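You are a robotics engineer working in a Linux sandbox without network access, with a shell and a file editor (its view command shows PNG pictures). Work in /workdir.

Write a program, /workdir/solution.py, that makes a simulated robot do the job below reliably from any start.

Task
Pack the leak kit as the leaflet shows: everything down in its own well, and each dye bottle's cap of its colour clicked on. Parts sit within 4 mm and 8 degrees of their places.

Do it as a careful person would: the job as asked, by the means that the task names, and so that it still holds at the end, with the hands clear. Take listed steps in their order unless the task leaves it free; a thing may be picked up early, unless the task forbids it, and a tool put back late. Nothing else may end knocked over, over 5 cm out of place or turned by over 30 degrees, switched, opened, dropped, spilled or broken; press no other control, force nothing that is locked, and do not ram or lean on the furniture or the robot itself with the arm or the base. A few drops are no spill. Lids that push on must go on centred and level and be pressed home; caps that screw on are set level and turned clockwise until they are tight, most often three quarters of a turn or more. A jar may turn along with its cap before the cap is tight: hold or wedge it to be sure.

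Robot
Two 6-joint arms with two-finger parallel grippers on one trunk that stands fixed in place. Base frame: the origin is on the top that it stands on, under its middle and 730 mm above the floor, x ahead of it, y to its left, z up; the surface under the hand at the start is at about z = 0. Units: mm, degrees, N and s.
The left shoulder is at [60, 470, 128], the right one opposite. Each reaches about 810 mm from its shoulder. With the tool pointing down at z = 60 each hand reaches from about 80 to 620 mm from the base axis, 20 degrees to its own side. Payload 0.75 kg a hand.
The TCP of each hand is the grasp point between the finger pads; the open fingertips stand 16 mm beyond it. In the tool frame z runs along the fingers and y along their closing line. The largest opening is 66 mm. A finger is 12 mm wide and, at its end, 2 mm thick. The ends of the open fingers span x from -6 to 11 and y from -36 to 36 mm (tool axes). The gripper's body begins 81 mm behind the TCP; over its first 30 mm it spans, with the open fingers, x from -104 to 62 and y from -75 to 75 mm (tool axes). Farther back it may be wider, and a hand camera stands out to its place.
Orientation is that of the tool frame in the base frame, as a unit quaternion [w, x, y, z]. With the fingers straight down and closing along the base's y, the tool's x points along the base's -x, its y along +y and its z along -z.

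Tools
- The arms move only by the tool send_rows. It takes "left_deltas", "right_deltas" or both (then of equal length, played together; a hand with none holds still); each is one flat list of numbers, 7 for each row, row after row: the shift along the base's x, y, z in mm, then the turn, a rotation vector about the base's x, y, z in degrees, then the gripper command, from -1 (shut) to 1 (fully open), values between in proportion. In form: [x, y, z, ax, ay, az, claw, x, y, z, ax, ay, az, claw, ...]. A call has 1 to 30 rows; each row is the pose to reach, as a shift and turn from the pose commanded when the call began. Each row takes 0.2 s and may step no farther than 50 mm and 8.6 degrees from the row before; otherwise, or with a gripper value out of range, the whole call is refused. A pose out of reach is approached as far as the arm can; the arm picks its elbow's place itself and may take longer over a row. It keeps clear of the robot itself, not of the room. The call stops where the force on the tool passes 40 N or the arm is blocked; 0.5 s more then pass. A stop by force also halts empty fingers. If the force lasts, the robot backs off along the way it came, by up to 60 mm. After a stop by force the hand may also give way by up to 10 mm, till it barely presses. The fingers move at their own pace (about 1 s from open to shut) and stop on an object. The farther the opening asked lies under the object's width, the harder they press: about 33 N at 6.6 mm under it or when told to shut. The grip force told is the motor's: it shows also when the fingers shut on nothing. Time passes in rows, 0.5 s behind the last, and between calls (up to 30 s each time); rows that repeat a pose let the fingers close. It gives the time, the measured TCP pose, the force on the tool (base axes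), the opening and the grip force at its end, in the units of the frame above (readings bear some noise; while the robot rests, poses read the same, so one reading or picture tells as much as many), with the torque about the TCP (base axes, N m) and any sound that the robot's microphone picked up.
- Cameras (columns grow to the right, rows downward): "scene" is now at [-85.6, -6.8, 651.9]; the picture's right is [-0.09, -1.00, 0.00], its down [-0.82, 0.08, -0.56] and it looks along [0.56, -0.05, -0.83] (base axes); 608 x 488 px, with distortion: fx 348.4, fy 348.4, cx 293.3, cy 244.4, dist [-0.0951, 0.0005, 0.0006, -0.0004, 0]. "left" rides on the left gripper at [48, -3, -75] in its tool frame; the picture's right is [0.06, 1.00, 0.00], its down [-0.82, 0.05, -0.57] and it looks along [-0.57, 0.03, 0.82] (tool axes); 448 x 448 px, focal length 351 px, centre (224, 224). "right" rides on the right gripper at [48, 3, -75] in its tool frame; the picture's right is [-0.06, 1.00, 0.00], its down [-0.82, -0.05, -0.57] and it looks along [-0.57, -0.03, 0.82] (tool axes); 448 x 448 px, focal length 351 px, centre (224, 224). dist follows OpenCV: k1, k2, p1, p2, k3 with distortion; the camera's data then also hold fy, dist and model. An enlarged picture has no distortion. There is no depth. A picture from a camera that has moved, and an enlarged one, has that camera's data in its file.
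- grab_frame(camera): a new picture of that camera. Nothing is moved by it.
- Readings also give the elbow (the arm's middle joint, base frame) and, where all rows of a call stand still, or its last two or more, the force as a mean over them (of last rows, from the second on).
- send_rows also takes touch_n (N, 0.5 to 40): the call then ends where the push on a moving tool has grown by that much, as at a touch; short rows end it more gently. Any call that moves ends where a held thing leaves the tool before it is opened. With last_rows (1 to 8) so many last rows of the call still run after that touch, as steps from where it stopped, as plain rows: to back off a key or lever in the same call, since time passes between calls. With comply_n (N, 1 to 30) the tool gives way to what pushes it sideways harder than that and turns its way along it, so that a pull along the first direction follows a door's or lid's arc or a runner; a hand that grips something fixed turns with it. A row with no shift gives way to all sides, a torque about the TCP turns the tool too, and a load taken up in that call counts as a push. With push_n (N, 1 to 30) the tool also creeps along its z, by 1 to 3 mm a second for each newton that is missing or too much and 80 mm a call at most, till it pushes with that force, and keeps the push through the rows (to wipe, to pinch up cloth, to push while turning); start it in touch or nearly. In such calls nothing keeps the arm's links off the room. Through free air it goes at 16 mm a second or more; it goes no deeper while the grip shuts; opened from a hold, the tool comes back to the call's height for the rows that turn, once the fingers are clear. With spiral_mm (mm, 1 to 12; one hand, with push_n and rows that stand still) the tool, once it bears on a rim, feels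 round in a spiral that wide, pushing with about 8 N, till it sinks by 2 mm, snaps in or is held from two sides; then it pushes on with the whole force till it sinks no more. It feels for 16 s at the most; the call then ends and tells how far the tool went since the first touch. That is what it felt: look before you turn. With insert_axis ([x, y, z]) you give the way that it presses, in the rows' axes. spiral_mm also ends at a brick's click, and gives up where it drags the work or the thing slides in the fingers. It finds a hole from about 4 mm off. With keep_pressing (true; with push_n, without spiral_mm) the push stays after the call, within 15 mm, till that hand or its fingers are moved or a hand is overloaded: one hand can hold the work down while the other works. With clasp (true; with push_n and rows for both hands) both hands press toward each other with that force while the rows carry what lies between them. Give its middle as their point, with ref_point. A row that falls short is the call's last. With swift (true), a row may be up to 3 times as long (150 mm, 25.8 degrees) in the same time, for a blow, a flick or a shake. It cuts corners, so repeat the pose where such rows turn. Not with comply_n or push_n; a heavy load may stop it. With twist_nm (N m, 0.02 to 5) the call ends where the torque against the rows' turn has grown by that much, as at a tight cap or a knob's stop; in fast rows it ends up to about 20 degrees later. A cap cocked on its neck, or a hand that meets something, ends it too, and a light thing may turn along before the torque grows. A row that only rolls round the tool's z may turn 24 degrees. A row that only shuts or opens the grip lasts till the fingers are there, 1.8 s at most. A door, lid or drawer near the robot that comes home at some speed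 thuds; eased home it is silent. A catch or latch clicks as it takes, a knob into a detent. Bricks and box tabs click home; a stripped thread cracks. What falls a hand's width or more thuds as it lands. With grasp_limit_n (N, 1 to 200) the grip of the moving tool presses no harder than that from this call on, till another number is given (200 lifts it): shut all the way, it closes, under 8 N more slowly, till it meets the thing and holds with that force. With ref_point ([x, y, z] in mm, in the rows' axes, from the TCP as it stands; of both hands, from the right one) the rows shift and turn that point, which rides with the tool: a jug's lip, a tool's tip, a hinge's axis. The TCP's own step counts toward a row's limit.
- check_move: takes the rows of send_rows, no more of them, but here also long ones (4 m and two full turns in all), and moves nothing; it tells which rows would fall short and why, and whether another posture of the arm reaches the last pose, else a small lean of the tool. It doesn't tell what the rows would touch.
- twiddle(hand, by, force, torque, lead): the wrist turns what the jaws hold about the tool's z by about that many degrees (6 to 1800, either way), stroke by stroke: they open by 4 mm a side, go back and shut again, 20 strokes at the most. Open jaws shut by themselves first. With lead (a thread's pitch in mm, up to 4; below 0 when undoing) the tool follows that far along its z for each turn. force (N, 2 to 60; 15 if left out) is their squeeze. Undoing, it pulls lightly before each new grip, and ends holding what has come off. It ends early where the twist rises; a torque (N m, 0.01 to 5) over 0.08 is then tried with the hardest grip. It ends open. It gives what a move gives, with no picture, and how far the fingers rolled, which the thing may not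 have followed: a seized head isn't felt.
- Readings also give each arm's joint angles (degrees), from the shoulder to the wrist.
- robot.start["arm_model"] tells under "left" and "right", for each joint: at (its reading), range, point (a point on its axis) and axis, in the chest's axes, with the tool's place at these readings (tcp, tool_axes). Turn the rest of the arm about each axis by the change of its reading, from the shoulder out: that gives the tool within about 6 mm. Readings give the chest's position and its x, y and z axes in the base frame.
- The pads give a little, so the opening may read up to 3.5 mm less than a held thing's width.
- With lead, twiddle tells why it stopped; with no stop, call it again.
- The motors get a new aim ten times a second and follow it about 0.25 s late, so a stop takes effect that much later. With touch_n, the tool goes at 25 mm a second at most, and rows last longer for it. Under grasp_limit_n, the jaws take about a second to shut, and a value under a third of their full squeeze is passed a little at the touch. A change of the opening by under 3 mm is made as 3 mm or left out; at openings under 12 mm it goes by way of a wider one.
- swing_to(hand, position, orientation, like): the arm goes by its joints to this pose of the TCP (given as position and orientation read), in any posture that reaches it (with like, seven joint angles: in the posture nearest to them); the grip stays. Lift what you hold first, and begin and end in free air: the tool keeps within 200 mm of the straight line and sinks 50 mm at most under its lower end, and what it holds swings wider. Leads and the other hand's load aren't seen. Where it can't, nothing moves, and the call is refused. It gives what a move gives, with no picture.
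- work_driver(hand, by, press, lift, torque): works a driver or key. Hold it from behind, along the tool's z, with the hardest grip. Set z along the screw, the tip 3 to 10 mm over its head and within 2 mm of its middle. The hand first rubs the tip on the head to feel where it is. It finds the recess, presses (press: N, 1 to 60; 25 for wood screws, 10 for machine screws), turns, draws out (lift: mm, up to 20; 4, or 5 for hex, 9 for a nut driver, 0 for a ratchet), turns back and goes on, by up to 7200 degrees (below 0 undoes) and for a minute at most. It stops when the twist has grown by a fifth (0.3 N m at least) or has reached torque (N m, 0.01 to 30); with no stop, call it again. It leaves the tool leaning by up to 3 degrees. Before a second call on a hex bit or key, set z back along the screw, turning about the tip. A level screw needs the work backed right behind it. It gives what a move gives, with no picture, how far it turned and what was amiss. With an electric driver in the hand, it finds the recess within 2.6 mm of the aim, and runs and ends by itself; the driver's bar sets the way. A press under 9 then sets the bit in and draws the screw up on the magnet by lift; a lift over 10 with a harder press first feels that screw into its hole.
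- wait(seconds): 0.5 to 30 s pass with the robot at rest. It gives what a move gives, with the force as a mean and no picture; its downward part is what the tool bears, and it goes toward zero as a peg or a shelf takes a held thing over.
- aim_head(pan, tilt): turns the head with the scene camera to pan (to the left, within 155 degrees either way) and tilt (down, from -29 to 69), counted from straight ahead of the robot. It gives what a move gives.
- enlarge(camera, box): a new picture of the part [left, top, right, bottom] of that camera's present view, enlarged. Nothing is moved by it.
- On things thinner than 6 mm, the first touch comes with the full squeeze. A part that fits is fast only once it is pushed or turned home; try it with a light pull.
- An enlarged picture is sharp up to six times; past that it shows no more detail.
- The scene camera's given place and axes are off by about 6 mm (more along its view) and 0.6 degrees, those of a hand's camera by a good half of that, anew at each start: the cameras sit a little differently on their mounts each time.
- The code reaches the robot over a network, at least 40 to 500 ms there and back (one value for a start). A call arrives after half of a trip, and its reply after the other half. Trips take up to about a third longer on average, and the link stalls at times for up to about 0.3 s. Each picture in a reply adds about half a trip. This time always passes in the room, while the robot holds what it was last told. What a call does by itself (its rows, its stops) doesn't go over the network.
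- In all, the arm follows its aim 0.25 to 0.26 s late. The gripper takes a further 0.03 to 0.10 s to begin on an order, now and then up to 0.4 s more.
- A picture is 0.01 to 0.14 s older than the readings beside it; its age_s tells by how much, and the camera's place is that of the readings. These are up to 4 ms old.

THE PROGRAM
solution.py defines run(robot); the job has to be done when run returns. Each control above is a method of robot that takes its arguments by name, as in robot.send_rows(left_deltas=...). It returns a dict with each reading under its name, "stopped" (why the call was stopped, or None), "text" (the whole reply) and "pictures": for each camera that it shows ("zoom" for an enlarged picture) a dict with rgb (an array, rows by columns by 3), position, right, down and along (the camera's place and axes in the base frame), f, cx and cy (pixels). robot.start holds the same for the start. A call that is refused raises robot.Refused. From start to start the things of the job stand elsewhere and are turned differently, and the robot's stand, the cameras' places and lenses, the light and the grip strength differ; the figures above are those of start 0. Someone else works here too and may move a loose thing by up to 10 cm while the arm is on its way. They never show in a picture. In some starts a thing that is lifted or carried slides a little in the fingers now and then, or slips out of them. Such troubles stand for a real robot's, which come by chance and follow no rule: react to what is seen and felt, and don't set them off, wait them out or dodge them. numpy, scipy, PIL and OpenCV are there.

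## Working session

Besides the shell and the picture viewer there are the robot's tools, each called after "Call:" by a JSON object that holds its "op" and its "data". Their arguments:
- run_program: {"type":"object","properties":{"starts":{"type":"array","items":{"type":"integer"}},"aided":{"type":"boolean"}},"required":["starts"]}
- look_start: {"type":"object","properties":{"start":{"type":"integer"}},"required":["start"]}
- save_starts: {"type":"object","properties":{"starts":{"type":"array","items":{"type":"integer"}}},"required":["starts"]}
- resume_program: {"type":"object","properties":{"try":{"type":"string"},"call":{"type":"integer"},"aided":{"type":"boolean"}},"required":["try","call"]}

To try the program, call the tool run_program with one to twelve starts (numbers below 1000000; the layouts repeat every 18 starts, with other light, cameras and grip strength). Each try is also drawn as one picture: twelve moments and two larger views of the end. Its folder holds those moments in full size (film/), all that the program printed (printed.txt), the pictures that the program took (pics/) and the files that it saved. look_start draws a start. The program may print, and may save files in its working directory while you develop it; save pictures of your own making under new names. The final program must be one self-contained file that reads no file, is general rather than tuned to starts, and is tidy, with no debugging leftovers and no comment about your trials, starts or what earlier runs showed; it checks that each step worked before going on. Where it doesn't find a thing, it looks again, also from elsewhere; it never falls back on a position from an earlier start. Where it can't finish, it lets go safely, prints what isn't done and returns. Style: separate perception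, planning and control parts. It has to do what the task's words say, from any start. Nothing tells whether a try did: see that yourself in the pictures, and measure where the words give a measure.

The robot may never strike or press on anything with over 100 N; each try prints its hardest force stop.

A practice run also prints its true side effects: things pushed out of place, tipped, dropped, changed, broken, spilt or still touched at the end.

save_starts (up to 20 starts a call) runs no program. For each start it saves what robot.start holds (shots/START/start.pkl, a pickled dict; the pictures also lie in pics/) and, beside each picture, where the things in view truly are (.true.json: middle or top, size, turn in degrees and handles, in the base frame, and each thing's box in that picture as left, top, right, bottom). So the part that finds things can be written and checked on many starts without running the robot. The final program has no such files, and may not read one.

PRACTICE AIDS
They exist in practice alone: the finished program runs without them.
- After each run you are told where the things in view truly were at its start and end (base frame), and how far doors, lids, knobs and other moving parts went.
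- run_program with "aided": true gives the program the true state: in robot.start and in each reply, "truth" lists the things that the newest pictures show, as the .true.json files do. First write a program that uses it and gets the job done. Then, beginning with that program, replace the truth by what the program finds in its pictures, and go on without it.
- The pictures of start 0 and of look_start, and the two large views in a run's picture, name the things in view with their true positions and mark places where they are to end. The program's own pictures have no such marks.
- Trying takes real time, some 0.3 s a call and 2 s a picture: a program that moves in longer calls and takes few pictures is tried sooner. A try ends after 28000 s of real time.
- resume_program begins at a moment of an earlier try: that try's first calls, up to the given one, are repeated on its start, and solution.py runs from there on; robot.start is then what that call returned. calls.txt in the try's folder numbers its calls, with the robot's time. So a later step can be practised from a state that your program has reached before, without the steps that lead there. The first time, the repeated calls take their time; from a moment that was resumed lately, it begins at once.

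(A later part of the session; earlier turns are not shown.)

```bash
cd /workdir; cat src/f_plan.py
```

```text
# ======================================================================================
# Planning: clearance, routes, and the choice of arm, grasp and stopover
# ======================================================================================

class Space:
    """The free space round one arm, and the tool's poses at which it has had setbacks."""

    ENOUGH = 22.
    FINGER_MARGINS = np.tile(1 + (Gripper.TIP[2] - Gripper.SECTIONS[:, 0]) / 14, 10)

    def __init__(self, world, kin):
        self.world, self.kin, self.shunned = world, kin, []

    def gaps(self, q, opening, left_out=(), held=None, enough=ENOUGH):
        """The least room (mm) round the arm in each posture; held is a part with its pose in the tool frame."""
        T, elbow, wrist = self.kin.limbs(q)
        across, shares = unit(np.cross(Z, wrist - self.kin.shoulder))[:, None], np.linspace(0, 1, 9)[1:, None]
        upper = self.kin.shoulder + (elbow - self.kin.shoulder)[:, None] * shares[2:]
        fore = elbow[:, None] + (wrist - elbow)[:, None] * shares
        links = [link + side * across * half for side in (1, -1) for link, half in ((upper, 28), (fore, 30 - 22 * shares))]
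        points = [apply(T, Gripper.fingers(opening)), apply(T, Gripper.BALLS[:, :3])] + links
        radii = [self.FINGER_MARGINS, Gripper.BALLS[:, 3], np.full(28, 36.)]
        if held:
            points, radii = points + [apply(T @ held[1], held[0].skin)], radii + [np.ones(len(held[0].skin))]
        points, radii = np.concatenate(points, 1).reshape(-1, 3), np.tile(np.concatenate(radii), len(q))
        low, high, room = points - radii[:, None], points + radii[:, None], np.full(len(points), enough)
        for shape, place in self.world.bodies(*left_out):
            corners = apply(place, shape.corners)
            near = np.flatnonzero(low[:, 2] < corners[:, 2].max() + enough)
            for k in (1, 0):
                near = near[(low[near, k] < corners[:, k].max() + enough) & (high[near, k] > corners[:, k].min() - enough)]
            if len(near):
                away = shape.distance((points[near] - place[:3, 3]) @ place[:3, :3], radii[near] + enough)
                room[near] = np.minimum(room[near], away - radii[near])
        own = np.linalg.norm(apply(T, Gripper.BALLS[:, :3])[..., :2] - self.kin.shoulder[:2], axis=-1).min(1) - 85
        return np.minimum(room.reshape(len(q), -1).min(1), own)

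    def exits(self, q):
        """Postures above, behind and aslant above a posture."""
        T = self.kin.tool(q)
        ways = np.array([Z, unit(Z - T[:3, 2]), -T[:3, 2]])
        raised, ok = self.kin.solve(shifted(T, np.vstack([ways * 35, ways * 75])))
        return np.vstack([raised[ok], q - np.outer([3, 7, 15, 28], SHOULDER), q - [[4, 9, 0, 0, 0, 0], [-4, 9, 0, 0, 0, 0]]])

    def route(self, start, goal, opening, left_out=(), held=None, roomy=35.):
        """Postures along a short path that keeps well clear of everything, with the room at each; or None."""
        random, exits, routes = np.random.default_rng(0), [self.exits(start), self.exits(goal)], []
        for count, scatter in ((30, 1), (80, 1.7), (160, 2.5)):
            between = start + (goal - start) * random.uniform(-.1, 1.1, (count, 6)) - np.outer(random.uniform(5, 35, count), SHOULDER)
            between = np.clip(between + scatter * random.normal(size=(count, 6)) * (8, 6, 10, 10, 12, 0), self.kin.LOW, self.kin.HIGH)
            routes += filter(None, [self.link(start, goal, exits, between, lambda q: self.gaps(q, opening, left_out, held, roomy), roomy)])
            if routes and (routes[-1][1] < 10).sum() < 8:
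                break
        return min(routes, key=lambda route: np.exp(-route[1] / 4).sum(), default=None)

    @staticmethod
    def link(start, goal, exits, between, gaps, roomy):
        """The best such path by way of the exits of both ends and of some postures between them."""
        nodes = np.vstack([start, goal, *exits, between])
        owner = np.repeat([1, 0, 0, 1, 2], [1, 1, len(exits[0]), len(exits[1]), len(between)])

        def toll(room):
            return 1 + ((roomy - room) / 8) ** 2 + np.exp(np.minimum((5 - room) / 1.5, 12))

        rooms = gaps(nodes)
        lengths = np.linalg.norm((nodes[:, None] - nodes) * (8, 8, 6, 3, 3, 2), axis=-1)
        costs = 25 + lengths + np.minimum(lengths, 40) * (toll(rooms)[:, None] + toll(rooms) - 2) / 4
        for end in (0, 1):
            costs[end, owner != end] = costs[owner != end, end] = 0
        legs, guessed = {}, np.ones(costs.shape, bool)
        for _ in range(300):
            before, path = dijkstra(costs, indices=0, return_predecessors=True)[1], [1]
            while path[0] != 0:
                path.insert(0, before[path[0]])
            unknown = [leg for leg in zip(path, path[1:]) if leg not in legs]
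            if not unknown:
                postures, room = (np.concatenate(column) for column in zip(*(legs[leg] for leg in zip(path, path[1:]))))
                return (postures, room) if room.min() > min(2, rooms[:2].min() - 2) else None
            for a, b in unknown:
                q = np.linspace(nodes[a], nodes[b], int(lengths[a, b] / 14) + 3)[1:]
                legs[a, b] = q, gaps(q)
                costs[a, b], guessed[a, b] = 25 + lengths[a, b] * toll(legs[a, b][1]).mean(), False
            costs[guessed] *= 1.02
        return None

    def widest(self, postures, least, left_out):
        """The opening, of least or some more, that still leaves the fingers room in all these postures."""
        for opening in np.minimum(least + np.array([10, 7, 4]), Gripper.FULL_OPENING):
            if self.gaps(postures, opening, left_out).min() > min(3, self.gaps(postures, least, left_out).min() - .3):
                return opening
        return least

    def strain(self, T, leeway=0.):
        """The postures for these tool poses, and how awkward they are (inf where the arm can't take them)."""
        q, ok = self.kin.solve(T, leeway)
        spare = np.minimum(q - self.kin.LOW, self.kin.HIGH - q)
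        cost = (np.maximum(1 - spare / (5, 5, 20, 10, 12, 10), 0) ** 2).sum(-1) * 3 + 2 * (spare.min(-1) < 0)
        for other in self.shunned:
            cost += 5 * (np.abs(T - other) < (.25, .25, .25, 12)).all((-1, -2))
        return q, np.where(ok, cost, np.inf)


def evolve(rate, low, high, scatter):
    """A random search for numbers between low and high that closes in on the best; rate gives the costs of rows of
    numbers, strictly or leniently. Gives the least cost, and its row."""
    random = np.random.default_rng(0)
    rows = random.uniform(low, high, (60000, len(low)))
    for share in (1, .6, .4, .2):
        best = np.repeat(rows[np.argsort(rate(rows, False))[:40]], 40, 0)
        rows = np.clip(best + share * random.normal(size=best.shape) * scatter, low, high)
    costs = rate(rows, True)
    return costs.min(), rows[[costs.argmin()]]


class Move:
    """A carry: the arm, its grasp (the tool in the part's frame), the part's pose at the end, and the tool's then."""

    def __init__(self, cost, arm=None, index=None, target=None, tool=None, final=False):
        self.cost, self.arm, self.index, self.target, self.tool, self.final = cost, arm, index, target, tool, final


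class Planner:
    """Chooses how a part gets to its seat: in one carry, or with a stopover for a new grasp."""

    BACK, STOPOVER, LEAST_ROOM = 60., 7., -2.

    def __init__(self, world, spaces):
        self.world, self.spaces, self.intended = world, spaces, Move(np.inf)

    def reach(self, arm, tools, rise, back, gripping=True):
        """Postures at each tool pose, above it and behind it, and a cost that knows nothing of obstacles."""
        space, slant = self.spaces[arm], np.abs(tools[..., 2, 1]) * gripping
        q, strain = space.strain(np.stack([tools, shifted(tools, rise * Z), tools @ pose(-back * Z)]), 1)
        tilt, sight = angle_between(tools[..., :3, 2], -Z), angle_between((tools @ space.kin.mount)[..., :3, 2], -Z)
        cost = strain.max(0) + (tilt / 40) ** 2 + 3 * slant ** 2 + 2 * (slant > .45) + (np.maximum(sight - 45, 0) / 25) ** 2
        return q, np.where((np.ptp(q, axis=0).max(-1) < 45) & (tilt < 88) & (slant < .55), cost, np.inf)

    def rate(self, arm, part, tools, openings, rise, back, push=0., least=LEAST_ROOM):
        """The cost of these tool poses at a part, the fingers being that far open, and pressing down with a push."""
        space, cost, down = self.spaces[arm], np.full(tools.shape[:-2], np.inf), tools[..., 2, 2] < 0
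        q, costs = self.reach(arm, tools[down], rise, back, np.any(openings))
        if push:
            ok = np.isfinite(costs)
            costs[ok] += (np.linalg.norm(space.kin.give(q[0, ok], Gripper.TIP)[1][:, :2], axis=1) * push / 12) ** 2
        openings, room = np.broadcast_to(openings, cost.shape)[down], np.full(len(costs), Space.ENOUGH)
        for postures, spare in zip(q, (0, 0, 3)):
            ok = np.flatnonzero(np.isfinite(costs))
            for some in np.array_split(ok, len(ok) // 1500 + 1) if len(ok) else ():
                room[some] = np.minimum(room[some], space.gaps(postures[some], openings[some], [part.shape]) - spare)
            costs[room < least] = np.inf
        cost[down] = costs + 4 * np.exp(-np.maximum(room, least) / 2.5) + 2 * (room < 0)
        return cost

    def picks(self, arm, part, T, grasps):
        """For each grasp the least cost of taking the part from the pose T, and the tool's pose then."""
        tools = T @ part.spins[:, None] @ grasps.poses
        cost = self.rate(arm, part, tools, grasps.openings, 10, self.BACK, part.push * (T is part.pose and self.world.lodged(part)))
        return cost.min(0), tools[cost.argmin(0), np.arange(len(grasps.poses))]

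    def places(self, arm, part, T, grasps, final):
        """For each grasp the least cost of setting the part down at the pose T, and the tool's pose when it lets go."""
        costs, poses = np.full(len(grasps.poses), np.inf), np.zeros(grasps.poses.shape)
        for lift in np.unique(np.linspace(0, part.drop if final else 4, 13 if final and len(costs) == 1 else 4)):
            fall = .3 * lift + final * max(lift - part.depth + 2, 0)
            todo = np.flatnonzero(costs > fall + 1.5)
            tools = shifted(T, lift * Z) @ part.spins[:, None] @ grasps.poses[todo]
            cost = self.rate(arm, part, tools, grasps.releases[todo], final * part.depth - lift + 10, 35, final * part.push) + fall
            better = cost.min(0) < costs[todo]
            costs[todo[better]], poses[todo[better]] = cost.min(0)[better], tools[cost.argmin(0), np.arange(len(todo))][better]
        return costs, poses

    def first_move(self, part):
        """The arm, the tool's pose and the grasp to take the part with, or None."""
        taken = {arm: self.picks(arm, part, part.pose, part.grasps) for arm in self.spaces}
        move = self.intended = self.carry(part, part.grasps, {arm: taken[arm][0] + part.grasps.costs for arm in self.spaces})
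        if np.isfinite(move.cost):
            return move.arm, taken[move.arm][1][move.index], part.grasps[move.index]
        return None

    def pressing_move(self, part):
        """The same for a part that is only to be pressed on."""
        taken = {arm: self.picks(arm, part, part.pose, part.grasps) for arm in self.spaces}
        arm = min(taken, key=lambda arm: (taken[arm][0] + part.grasps.costs).min())
        k = (taken[arm][0] + part.grasps.costs).argmin()
        return (arm, taken[arm][1][k], part.grasps[k]) if np.isfinite(taken[arm][0][k]) else None

    def makeshift_move(self, part):
        """The same with no thought of what comes next, to get a part out of an awkward place: a search among grasps
        that are skewed and off their usual spot."""
        def rate(arm, rows, strict):
            grasps = part.varied_grasps(rows)
            cost = self.rate(arm, part, part.pose @ grasps.poses, grasps.openings, 10, self.BACK, least=-3 if strict else -15) + grasps.costs
            ok = np.flatnonzero(np.isfinite(cost))
            if len(ok):
                cover = part.cover(grasps[ok]) * part.fits(grasps[ok]) * (grasps.breadths[ok] < Gripper.FULL_OPENING - 5)
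                cost[ok] += np.where(cover > 2, 14 * np.exp(-cover / 1.8), np.inf)
            return cost

        limits = np.array([180, 12, 6, 22, 26])
        low, high = np.r_[0, -limits], np.r_[len(part.grasps.poses), limits]
        cost, row, arm = min((evolve(partial(rate, arm), low, high, (0, 8, 2, 1, 4, 4)) + (arm,) for arm in self.spaces), key=itemgetter(0))
        grasp = part.varied_grasps(row)[0]
        return (arm, part.pose @ grasp.poses, grasp) if np.isfinite(cost) else None

    def rolling_move(self, part):
        """The arm, the tool's pose and a level stroke for shut fingertips to roll a lying part away from what it is
        stuck against; or None. The farther behind its top they touch it, the farther they get it."""
        axis, radius, fingers = part.pose[:3, 2], part.shape.high[0], Gripper.fingers(0)
        if not part.round or abs(axis[2]) > .3:
            return None
        way = max(np.outer((1, -1), unit(np.cross(Z, axis))), key=lambda way: self.world.room(part, shifted(part.pose, 6 * way)))
        stroke = (2 * radius + 8) * way

        def touches(rows):
            bearing, lean, roll, along, behind = rows.T
            turns = about(2, bearing) @ about(1, lean) @ about(2, roll - bearing) @ DOWN
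            outward = np.outer(np.cos(behind), Z) - np.outer(np.sin(behind), way)
            foremost = fingers[((outward[:, None] @ turns)[:, 0] @ fingers.T).argmin(1)]
            return pose(part.centre() + np.outer(along, axis) + radius * outward, turns) @ pose(-foremost), foremost[:, 2] == Gripper.TIP[2]

        def rate(arm, rows, strict):
            tools, by_tip = touches(rows)
            cost = sum(self.rate(arm, part, T, 0, 10, self.BACK, least=-2 if strict else -15) for T in (tools, shifted(tools, stroke)))
            return np.where(by_tip, cost - 14 * rows[:, 4] + 2 * (rows[:, 3] / part.shape.reach) ** 2, np.inf)

        half = .3 * (part.shape.high - part.shape.low)[2]
        low, high = (-180, 0, -180, -half, -.5), (180, 60, 180, half, 1.1)
        cost, row, arm = min((evolve(partial(rate, arm), low, high, (6, 4, 10, 6, .12)) + (arm,) for arm in self.spaces), key=itemgetter(0))
        return (arm, shifted(touches(row)[0][0], -2 * way), stroke) if np.isfinite(cost) else None

    def next_move(self, part, arm, grasp, aside):
        """The way on for a part in the fingers. A way to its seat that has turned out not to work is shunned."""
        move = self.carry(part, grasp, {arm: np.zeros(1)}, aside)
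        if self.intended.final and not (move.final or aside):
            self.spaces[arm].shunned.append(self.intended.tool)
        self.intended = move
        return move if move.arm or aside else self.next_move(part, arm, grasp, True)

    def carry(self, part, grasps, costs, aside=False):
        """The cheapest way on for a part that is held by one of these grasps, at these costs for each arm."""
        seat, best = self.world.seat(part), Move(np.inf)

        def consider(target, final, onward):
            nonlocal best
            for arm, cost in costs.items():
                ok = np.flatnonzero(cost + onward < best.cost)
                if len(ok):
                    more, tools = self.places(arm, part, target, grasps[ok], final)
                    k = (cost[ok] + more).argmin()
                    move = Move(cost[ok[k]] + more[k] + onward, arm, ok[k], target, tools[k], final)
                    best = move if move.cost < best.cost else best

        if not aside:
            consider(seat, True, 0)
        if best.cost > self.STOPOVER + 3 and any(np.isfinite(cost).any() for cost in costs.values()):
            lasts = {arm: self.places(arm, part, seat, part.grasps, True)[0] + part.grasps.costs for arm in self.spaces}
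            for T, bound in self.stopovers(part, [(grasps, costs)] + [(part.grasps, lasts)] * (not aside)):
                if bound + self.STOPOVER < best.cost:
                    onward = [30.] * aside
                    for arm, cost in lasts.items():
                        ok = np.flatnonzero(np.isfinite(cost))
                        onward += list(cost[ok] + self.picks(arm, part, T, part.grasps[ok])[0]) if len(ok) else []
                    consider(T, False, self.STOPOVER + min(onward, default=np.inf))
        return best

    def resting_poses(self, part, rest, teams):
        """Poses on the mat or on the foam where the part rests safely, with room round it: for each team of arms some
        that are in reach of all of them."""
        world = self.world
        local = np.vstack([grid(np.arange(-100, 170, 22), np.arange(-396, 397, 22)).reshape(-1, 2),
                           grid(np.arange(-84, 85, 7), np.arange(-140, 141, 7)).reshape(-1, 2)])
        spots = apply(world.case, np.insert(local, 2, 0, 1))
        spots[:, 2] = world.level(spots[:, :2])
        body = apply(rest, part.skin)
        foot, body = (np.linalg.norm(points[:, :2], axis=1).max() for points in (body[body[:, 2] < body[:, 2].min() + 1.5], body))
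        lying = abs(rest[2, 2]) < .99
        rim = local[:, None] + circle(foot + 5 if lying else foot - 1, 0, 4)[0][:, :2]
        hollow = np.any([well.holds(rim) for well in FOAM.wells], 0) | ((np.abs(rim) > FOAM.half - 2).any(-1) & (spots[:, 2:] > MAT_TOP))
        hollow |= lying & np.any([well.holds(local) for well in FOAM.wells], 0)[:, None]
        room = np.where(hollow.mean(1) > (0 if lying else .2), -1, 25.)
        ring = spots[:, None] + np.vstack([circle(r, 3, 12)[0] for r in (body, body / 2)])
        for shape, T in world.bodies(part.shape, *world.fixtures[:2]):
            gaps = shape.distance(apply(inverse(T), ring.reshape(-1, 3)), 25).reshape(len(spots), -1).min(1)
            room = np.minimum(room, np.where((shape is world.case_shape) & (spots[:, 2] > MAT_TOP), 12, gaps))
        cost = np.where(room < 5, np.inf, np.linalg.norm(spots - world.seat(part)[:3, 3], axis=1) / 150 - room / 8 + 10 * hollow.mean(1))
        far = {arm: np.linalg.norm(spots[:, :2] - space.kin.shoulder[:2], axis=1) for arm, space in self.spaces.items()}
        chosen = []
        for team in teams * (24 // len(teams) + 4 * (len(teams) > 1)):
            total = cost + np.max([np.maximum(np.abs(far[arm] - 440) - 60, 0) for arm in team], 0) / 25
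            if np.isfinite(total.min()):
                chosen.append(spots[total.argmin()])
                cost[np.linalg.norm(spots - chosen[-1], axis=1) < 25] = np.inf
        return (pose(np.reshape(chosen, (-1, 3)))[:, None] @ spin(2, part.headings(rest, 30)) @ rest).reshape(-1, 4, 4)

    def stopovers(self, part, legs):
        """Poses to rest the part in, the most promising first, each with a lower bound of the cost of the legs."""
        legs = [(grasps, {arm: cost for arm, cost in costs.items() if np.isfinite(cost).any()}) for grasps, costs in legs]
        if not all(costs for _, costs in legs):
            return []
        teams = sorted({tuple(sorted({giver, taker})) for giver in legs[0][1] for taker in legs[-1][1]})
        poses = np.vstack([self.resting_poses(part, part.rests[k], teams) for k in part.steady])
        bounds = np.zeros(len(poses))
        for grasps, costs in legs:
            alive, least = np.flatnonzero(np.isfinite(bounds)), np.full(len(poses), np.inf)
            for arm, cost in costs.items():
                few = np.argsort(cost)[:np.isfinite(cost).sum()]
                for k in few[::len(few) // 16 + 1]:
                    tools = poses[alive, None] @ part.spins @ grasps.poses[k]
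                    level = (tools[..., 2, 2] < -.2) & (np.abs(tools[..., 2, 1]) < .45)
                    reach = np.full(level.shape, np.inf)
                    reach[level] = self.reach(arm, tools[level], 10, self.BACK)[1]
                    least[alive] = np.minimum(least[alive], reach.min(1) + cost[k])
            bounds += least
        order = np.argsort(bounds)[:np.isfinite(bounds).sum()]
        return [(poses[k], bounds[k] + .5) for k in np.r_[order[:20], order[20::len(order) // 30 + 1]]]
```

```bash
cd /workdir; cat src/h_hand.py
```

```text
# ======================================================================================
# Control: taking and setting down parts by sight
# ======================================================================================

class Hand:
    """An arm at work; hold is the held part's pose in the tool frame, span its width there, origin where it lay, and
    goal the tool's pose that it last set out for."""

    HOVER = 9.
    SQUASH = .7  # to this share of its width a bung gives in a firm grip
    STRAIGHT = np.array([1.5, 1.5, 1, 1.5, 1.5, 1.2])
    OFFSETS = np.array([[0, 0, 0], [0, 0, 0], [.6, .6, 0], [-.6, -.6, 0], [.6, -.6, 0], [-.6, .6, 0]])
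    LINK = Shape([Cone(58, -40, 58, 330, 'finger', spacing=60)])
    BODY = Shape([block((-30, 30), (-85, 85), (-125, -50), 'finger', spacing=60), block((-120, 70), (-32, 32), (-150, -65), 'finger', spacing=60),
                  Cone(48, -235, 48, -110, 'finger', spacing=60), block((-28, 30), (-62, 62), (-50, 22), 'finger', spacing=60)])

    def __init__(self, robot, name, finder):
        self.arm, self.finder, self.world = Arm(robot, name), finder, finder.world
        self.kin, self.space = self.arm.kin, Space(self.world, self.arm.kin)
        self.part, self.hold, self.span, self.origin, self.goal, self.parked = None, None, None, None, None, False

    def outline(self):
        """The bodies that stand for the arm in the scene camera's pictures."""
        T, elbow, wrist = (a[0] for a in self.kin.limbs(self.arm.joints()[None]))
        return [(self.LINK, pose(a, swing(Z, b - a))) for a, b in ((self.kin.shoulder, elbow), (elbow, wrist))] + [(self.BODY, T)]

    def travel(self, goal, roomy=35.):
        """Goes to a posture by a free route, the slower the less room there is."""
        arm, self.parked, self.kin.fix = self.arm, False, np.eye(4)
        held, left_out = ((self.part, self.hold), [self.part.shape]) if self.part else (None, [])
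        route = self.space.route(arm.joints(), goal, max(arm.width(), arm.opening), left_out, held, roomy)
        if route is None:
            raise Setback('no free route')
        arm.follow(route[0], np.clip(25 + 6 * route[1], 40, 150 if self.part else 210))
        if np.linalg.norm(difference(arm.tool(), self.kin.tool(goal))[:3]) > 14:
            arm.adrift = True
            raise Setback('the arm did not arrive')

    def park(self):
        if not self.parked:
            self.travel(self.kin.parking())
            self.parked = True

    def swing_out(self):
        """Leaves the starting posture outward, clear of the work, before anything is known about it."""
        self.arm.anchor()
        halfway, goal = self.arm.joints(), self.kin.parking()
        halfway[0] = (halfway[0] + goal[0]) / 2
        self.arm.follow([halfway, goal], 210)
        self.parked = True

    def see_case(self, view, point, doubt):
        """Fits the case in a view from the hand, given the covariance of how wrong it may be seen at a point."""
        world = self.world
        reach = np.clip(2 * np.sqrt(np.trace(doubt[:3, :3])) + 4 * np.sqrt(np.trace(doubt[3:, 3:])), 4, 45)
        pivot, around = apply(inverse(world.case), [point])[0], self.world.bodies(world.case_shape)
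        fit = Fit([view], world.case_shape, world.case, around, doubt, reach, pivot)
        if reach > 12:
            around = [(shape, fit.pose @ inverse(world.case) @ T) for shape, T in around]
            fit = Fit([view], world.case_shape, fit.pose, around, 2 * doubt, 8, pivot)
        return fit

    def register(self, point):
        """Takes a view, and sets the arm's pose right by the case as it shows round a point."""
        view, doubt = self.arm.look(), 2 * self.kin.doubt(self.arm.joints(), point)
        if self.part:
            self.part.pose = self.arm.tool() @ self.hold
        for more in (0, np.diag([7, 7, 1, .3, .3, 1.5]) ** 2):
            fit = self.see_case(view, point, doubt + more)
            if fit.quality > .55 and fit.count > 60:
                fix = self.world.case @ inverse(fit.pose)
                view.place, self.kin.fix = fix @ view.place, fix @ self.kin.fix
                break
        return view

    def outlooks(self, low, high, level=FOAM_TOP):
        """Postures of many kinds with the tool in a box of the case's frame and the camera looking down; the camera's
        poses, and the spots at a level that it looks at."""
        random = np.random.default_rng(0)
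        places = apply(self.world.case, random.uniform(low, high, (1500, 3)))
        lean, sideways, roll = random.uniform((-5, -25, -150), (45, 25, 150), (1500, 3)).T
        bearing = heading((places - self.kin.shoulder).T)
        q, strain = self.space.strain(pose(places, about(2, bearing) @ about(0, sideways) @ about(1, -lean) @ about(2, roll) @ DOWN))
        eyes = self.kin.tool(q) @ self.kin.lens()
        spots, ok = eyes[:, :3, 3] + eyes[:, :3, 2] * (level - eyes[:, 2:3, 3]) / eyes[:, 2:3, 2], (strain < .3) & (eyes[:, 2, 2] < -.6)
        return q[ok], eyes[ok], spots[ok]

    def calibrate(self, looks=7):
        """Looks at the case from postures that lie far apart, till the arm's errors are known."""
        postures, _, spots = self.outlooks((-110, -170, 65), (90, 170, 130))
        on_case = (np.abs(apply(inverse(self.world.case), spots)[:, :2]) < (65, 125)).all(1)
        postures, spots = postures[on_case], spots[on_case]
        weights, tried = np.array([4, 3, 3, 1.5, 1.5, .6]), [self.arm.joints()]
        for _ in range(2 * looks):
            known = len(self.kin.sightings)
            if known >= looks:
                break
            margin = 16 if known > 1 else 42
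            novelty = np.linalg.norm((postures[:, None] - tried) * weights, axis=-1)
            liking = (novelty.min(1) - .3 * novelty[:, -1]) if known else -novelty[:, 0] + 5 * np.minimum(novelty.min(1), 30)
            liking[self.space.gaps(postures, Gripper.FULL_OPENING, enough=margin) < margin] = -np.inf
            k = liking.argmax()
            tried.append(postures[k])
            try:
                self.travel(postures[k], margin + 19)
            except Setback:
                self.recover()
                continue
            view, q = self.arm.look(), self.arm.joints()
            fit = self.see_case(view, spots[k], 2 * self.kin.doubt(q, spots[k]))
            if fit.quality > .65:
                self.kin.learn(q, self.world.case @ inverse(fit.pose) @ view.place, spots[k], np.linalg.inv(fit.information))
        return len(self.kin.sightings) >= 3

    def shows(self, eyes, points, *left_out):
        """Which of these points the camera would show well from each of these poses, past the open fingers."""
        local, fingers = apply(inverse(eyes), points), Gripper.shape(Gripper.FULL_OPENING)
        shown = ((np.abs(local[..., :2]) < .56 * local[..., 2:]) & (local[..., 2:] < 380)).all(-1)
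        for eye, row in zip(eyes, shown):
            row[row] = in_sight(self.world.bodies(*left_out) + [(fingers, eye @ inverse(self.kin.lens()))], eye[:3, 3], points[row])
        return shown

    def overlook(self, part):
        """Goes where the camera has a good look at a part."""
        middle, self.arm.opening = apply(inverse(self.world.case), [part.centre()])[0], Gripper.FULL_OPENING
        postures, eyes, spots = self.outlooks(middle + (-110, -110, 50), middle + (110, 110, 120), part.centre()[2])
        cost = np.linalg.norm(spots - part.centre(), axis=1) + np.abs(postures[:, 3:] * (.3, 0, .1)).sum(1)
        cost[self.space.gaps(postures, self.arm.opening) < 16] = np.inf
        few = np.argsort(cost)[:min(np.isfinite(cost).sum(), 80)]
        if not len(few):
            raise Setback(f'the {part.name} is out of reach')
        shown = self.shows(eyes[few], apply(part.pose, part.skin), part.shape).mean(1)
        self.travel(postures[few[(cost[few] - 250 * shown).argmin()]])

    def scout(self, places, chances):
        """Yields views of the likeliest of these places, and lowers the chances of those that they show."""
        (postures, eyes, _), self.arm.opening = self.outlooks((-150, -420, 80), (200, 420, 170)), Gripper.FULL_OPENING
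        clear = np.flatnonzero(self.space.gaps(postures, self.arm.opening) > 20)[:200]
        postures, shown = postures[clear], self.shows(eyes[clear], places)
        for _ in range(5):
            best = (shown @ chances).argmax()
            chances[shown[best]] *= .15
            self.travel(postures[best])
            yield self.arm.look()

    def see(self, part, view, reach):
        """Fits a loose part in a view from the hand, and tells whether it is there; if not, its place is forgotten."""
        if part.bottle and self.world.lodged(part):
            return self.see_capped(part, view)
        around = self.world.bodies(part.shape)
        fit = best_fit(view, part, part.pose, around, [4, 4, 1.5, 1.5, 1.5, 8], reach)
        if fit.quality < .7:
            askew = best_fit(view, part, part.pose, around, 1.3 * ASKEW, 2 * reach)
            fit = askew if askew.merit > fit.merit + .06 * fit.expected + 3 else fit
        found = fit.quality < .55 and self.finder.search_near(part, view)
        if found:
            fit = best_fit(view, part, found.pose, around, [2, 2, 1.5, 1.5, 1.5, 4], 4)
        part.pose = self.world.out_of_wall(part, fit.pose)
        if fit.quality < .45:
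            part.misses.append(part.centre())
            self.world.lose(part)
        return part.pose is not None

    def see_capped(self, cap, view):
        """The same for a cap on its bottle, where it has few edges of its own."""
        bottle, around = cap.bottle, self.world.bodies(cap.shape, cap.bottle.shape)
        capped, bare = (Fit([view], shape, bottle.pose, around, [1, 1, .3, .5, .5, .1], 3) for shape in (cap.capped, bottle.shape))
        if capped.quality > max(bare.quality - .04, .3):
            bottle.pose, cap.pose = capped.pose, cap.nearest(capped.pose @ cap.seat, cap.pose)
        else:
            self.world.lose(cap)
        return cap.pose is not None

    def see_held(self, view, guess, spread, reach):
        """Fits the held part, also as it would look if it had given way as far as the fingers have closed."""
        part, tool = self.part, self.arm.tool()
        axes, pivot = np.kron(np.eye(2), tool[:3, :3]), apply(inverse(guess) @ tool, [Gripper.TIP - 4 * Z])[0]
        share = (self.arm.width() + .4 + .04 * part.squeeze) / self.span
        shapes = [part.shape] + [part.squashed(inverse(tool) @ guess, share)] * int(.55 < share < .95)
        return max((Fit([view], shape, guess, self.world.bodies(part.shape), axes @ np.diag(np.square(spread)) @ axes.T,
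                        reach, pivot) for shape in shapes), key=lambda fit: fit.merit)

    def check_hold(self, view, either_way=False):
        """Makes sure that the part is still in the fingers, and finds how it sits there now."""
        if self.arm.width() < 3:
            raise Setback('the fingers are empty')
        tool, slight = self.arm.tool(), [2, .6, 2, 1.5, 5, 1.5]
        fit = self.see_held(view, tool @ self.hold, slight, 4)
        if fit.quality < .65:
            wide = self.see_held(view, tool @ self.hold, [7, 1, 7, 8, 18, 10], 14)
            fit = wide if wide.merit > fit.merit + .06 * fit.expected + 3 else fit
        if fit.quality > .3:
            self.hold = inverse(tool) @ (right_way_round(fit, lambda T: self.see_held(view, T, slight, 3)) if either_way else fit).pose
        self.part.pose = tool @ self.hold

    def approach(self, part, tool, opening):
        """Lines up the fingers, open so far or (unless shut) more, above a pose at a part. Gives that pose as set right
        by sight, or None where the part turns out to lie otherwise than planned for."""
        arm, world, grip, self.goal = self.arm, self.world, inverse(part.pose) @ tool, tool
        path = self.kin.solve(np.array([tool @ pose(-Planner.BACK * Z), tool @ pose(-22 * Z), shifted(tool, self.HOVER * Z), tool]))[0]
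        arm.opening = opening and self.space.widest(path, opening, [part.shape])
        arm.anchor()
        self.travel(path[0])
        for reach in (7, 3):
            before = part.pose
            if not self.see(part, self.register(part.centre()) if world.by_case(part) else arm.look(), reach):
                raise Setback('it is not where it was')
            part.pose = part.nearest(part.pose, before)
            tool = part.pose @ grip
            change = difference(tool, self.goal)
            if np.linalg.norm(change[:3]) > 7 or np.linalg.norm(change[3:]) > 12:
                return None
            arm.glide(tool @ pose(-22 * Z) if reach > 3 else self.kin.tool(self.kin.heaved(self.kin.solve(tool)[0], self.HOVER)))
        arm.line_up(tool, Gripper.TIP, np.array([.8, .8, .8, 1.5, 1.5, 1.5]), 4)
        return tool

    def roll(self, part, tool, stroke):
        """Rolls a lying part by a stroke of the shut fingers, a little below its top."""
        arm, tool = self.arm, self.approach(part, tool, 0)
        if tool is not None:
            top = self.world.level(part.centre()[:2]) + 2 * part.shape.high[0]
            tool = shifted(tool, min(top - 2 - apply(tool, Gripper.fingers(0))[:, 2].min(), 0) * Z)
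            arm.lower(tool, Gripper.TIP, .8)
            arm.follow(self.kin.solve(shifted(tool, np.outer((0, .5, 1), stroke)))[0], 15)
            arm.heave(14)
            arm.glide(arm.tool() @ pose(-25 * Z))
            part.pose, self.goal = shifted(part.pose, stroke / 3), None

    def grasp(self, part, tool, grasp):
        """Goes to a part and closes the fingers on it; tells whether it lay as planned for."""
        arm, grip = self.arm, inverse(part.pose) @ tool
        tool = self.approach(part, tool, grasp.openings)
        if tool is None:
            return False
        if arm.lower(tool, Gripper.TIP) > 2.5:
            arm.grip(grasp.breadths + 4)
            part.cramped = arm.lower(tool, Gripper.TIP) > 3.5
            if part.cramped:
                raise Setback('the fingers are blocked')
        arm.grip(0, part.squeeze)
        if not grasp.widths * (self.SQUASH if part.winged else 1) - 7 < arm.width() < grasp.breadths + 7:
            arm.grip(grasp.openings)
            raise Setback('the fingers did not close on it')
        self.part, self.origin, part.misses, self.hold = part, part.pose, [], grasp.skews @ inverse(arm.tool()) @ part.pose
        self.span, self.hold[1, 3], arm.clicked = float(grasp.widths), (grasp.skews @ inverse(grip))[1, 3], False
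        return True

    def lift(self):
        self.arm.heave(16)
        self.check_hold(self.arm.look(), either_way=self.part.bottle is not None)

    def held_grasp(self):
        return Grasps(inverse(self.hold)[None], np.array([self.span]), np.zeros(1))

    def let_go(self):
        """Opens the fingers as far as there is room, higher up if they are wedged in the well, and draws them back."""
        arm, part = self.arm, self.part
        for last in (False, False, True):
            arm.relax()
            q = arm.joints()
            arm.grip(self.space.widest(np.array([q, self.kin.heaved(q, 10)]), self.held_grasp().releases[0], [part.shape]))
            if last or part.push or arm.width() > self.span + 2:
                break
            arm.grip(0, part.squeeze)
            arm.heave(5)
        part.clicked, self.part = arm.clicked and part.bottle is not None, None
        arm.heave(10)
        arm.glide(arm.tool() @ pose(-25 * Z))

    def tolerance(self, play):
        """How far each shift and turn of the held part may be off, where it has so much play."""
        return np.array([play / 3, play / 3, .5, 1.2, 1.2, min(1.5, np.degrees(play / 3 / self.part.shape.reach))])

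    def set_down(self, move):
        """Brings the held part over its target, lines it up by sight, lowers it and lets go. Gives up where the part
        has shifted in the fingers too far for this move."""
        arm, part, end, self.goal = self.arm, self.part, move.tool @ self.hold, move.tool
        lift = (end - move.target)[2, 3]
        depth, play = max(part.depth * move.final - lift, 0), part.play if move.final else 3.5
        self.travel(self.kin.heaved(self.kin.solve(shifted(move.tool, depth * Z))[0], self.HOVER))
        for offset in self.OFFSETS:
            for _ in range(3):
                view = self.register(end[:3, 3])
                self.check_hold(view)
                if part.bottle and move.final:
                    end = self.see_bottle(view)
                tool = shifted(part.nearest(end, part.pose), play * offset + part.bias) @ inverse(self.hold)
                change, foot = difference(tool, move.tool), self.hold[:3, 3]
                if np.linalg.norm(change[:3]) > 6 or np.linalg.norm(change[3:]) > 8:
                    return False
                entry = shifted(tool, max(depth - 1.5, 0) * Z)
                if not arm.line_up(entry, foot, self.tolerance(play)):
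                    break
            if self.insert(tool, depth) if move.final else arm.lower(tool, foot) < 6:
                part.pose = shifted(part.nearest(end, part.pose), -lift * Z)
                self.let_go()
                return True
            arm.heave(max(self.HOVER - arm.height(entry, foot), 3))
        raise Setback('it does not go in')

    def insert(self, tool, depth):
        """Lowers the held part till its foot is in, and then on; tells whether it got down or at least well in."""
        arm, part, foot, goal, first = self.arm, self.part, self.hold[:3, 3], (tool @ self.hold)[2, 3], max(depth - 5, 0)
        for last in (False, False, True):
            entered = arm.lower(shifted(tool, first * Z), foot, 2 if first else 1.2) < 2.5
            if first or last or np.linalg.norm(arm.stray(tool)[:2]) < .8 * part.play:
                break
            arm.line_up(tool, foot, self.tolerance(part.play))
        if entered and first:
            self.drive_home(tool, gently=True)
        self.check_hold(arm.look())
        if entered and (arm.clicked and part.bottle or part.pose[2, 3] - goal < max(depth - 8, 2.5)):
            return True
        self.world.note_lean(part)
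        return False

    def drive_home(self, tool, gently=False):
        """Takes the held part straight down, with a light push where a loose one sticks."""
        arm, part, foot = self.arm, self.part, self.hold[:3, 3]
        height = max(arm.height(tool, foot), 1)
        for level in np.linspace(height, 0, int(height / 8) + 2)[1:]:
            if arm.sink(shifted(tool, level * Z), foot, self.tolerance(part.play) + .5) > 3:
                break
        if part.push:
            self.press_home(tool, .045 if gently and part.winged else 0.)
        for _ in range(0 if part.push else 2):
            if arm.height(tool, foot) > 2:
                arm.press(4, 1.7 * arm.stray(tool), arm.height(tool, foot))
        arm.relax()

    def press_home(self, tool, slack):
        """Presses a tight part ever harder, but the less the more the tool leans, and pushes back against all that
        would take the fingertips out of line. A bung is home when it is down, give or take a slack for each newton; a
        cap when it snaps, or when it is down under the full force."""
        arm, part = self.arm, self.part
        force, most, lean, rounds_home = 2., min(27, 14 / np.linalg.norm(tool[:2, 2])), np.zeros(6), 0
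        for _ in range(10):
            stray, down = arm.stray(tool), arm.height(tool, self.hold[:3, 3]) < .8 + slack * force
            arm.clicked |= down and force > 26
            rounds_home += bool(arm.clicked if part.bottle else down or rounds_home)
            straight = part.bottle or rounds_home > 3 or (np.abs(stray) < self.STRAIGHT).all()
            if rounds_home and straight or np.linalg.norm(arm.value('contact_force')) > 33:
                break
            force = force if rounds_home else min(force + 3.5, most)
            lean = np.clip(lean + .7 * stray, -4 * self.STRAIGHT, 4 * self.STRAIGHT)
            arm.press(force, stray + lean)

    def press_on(self):
        """Presses home a part that has been gripped where it sticks, and lets go. A bung's wing has some play between
        the fingers, so they turn farther than it is to."""
        part = self.part
        self.check_hold(self.register(part.centre()))
        seat = part.nearest(self.world.seat(part), part.pose)
        self.drive_home(seat @ spin(2, np.clip(-.6 * self.world.offset(part)[5], -6, 6)) @ inverse(self.hold))
        part.pose = seat
        self.let_go()

    def see_bottle(self, view):
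        """Fits the bottle that the held cap is for, and gives the cap's seat on it."""
        bottle = self.part.bottle
        fit = Fit([view], bottle.shape, bottle.pose, self.world.bodies(bottle.shape), [.8, .8, .3, .3, .3, .1], 3)
        if fit.quality > .5:
            bottle.pose = fit.pose
        return self.world.seat(self.part)

    def put_back(self):
        """Sets the held part down where it was taken from."""
        return self.set_down(Move(0, target=self.origin, tool=self.origin @ inverse(self.hold)))

    def abandon(self):
        """Lowers the held part till it meets something, and lets go."""
        arm = self.arm
        for _ in range(12):
            if arm.lower(shifted(arm.tool(), -20 * Z), Gripper.TIP, 4) > 4:
                break
        self.part.pose = arm.tool() @ self.hold
        self.let_go()

    def recover(self):
        """After a setback: forgets the place of a part that has left the fingers, lets go of one that sticks in its
        seat, and frees the hand."""
        arm, part = self.arm, self.part
        if self.goal is not None:
            self.space.shunned.append(self.goal)
            self.goal = None
        if part:
            part.pose = arm.tool() @ self.hold
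            if arm.width() < 3:
                self.world.lose(part)
                self.part = None
            elif self.world.lodged(part):
                self.let_go()
            elif part.bottle and arm.clicked:  # the bottle has come up with its cap
                self.part, self.hold, self.origin = part.bottle, self.hold @ inverse(part.seat), part.bottle.pose
                part.clicked, part.bottle.packed = True, False
                self.world.settle(part)
        if arm.adrift:
            arm.heave(12)
            arm.anchor()
```

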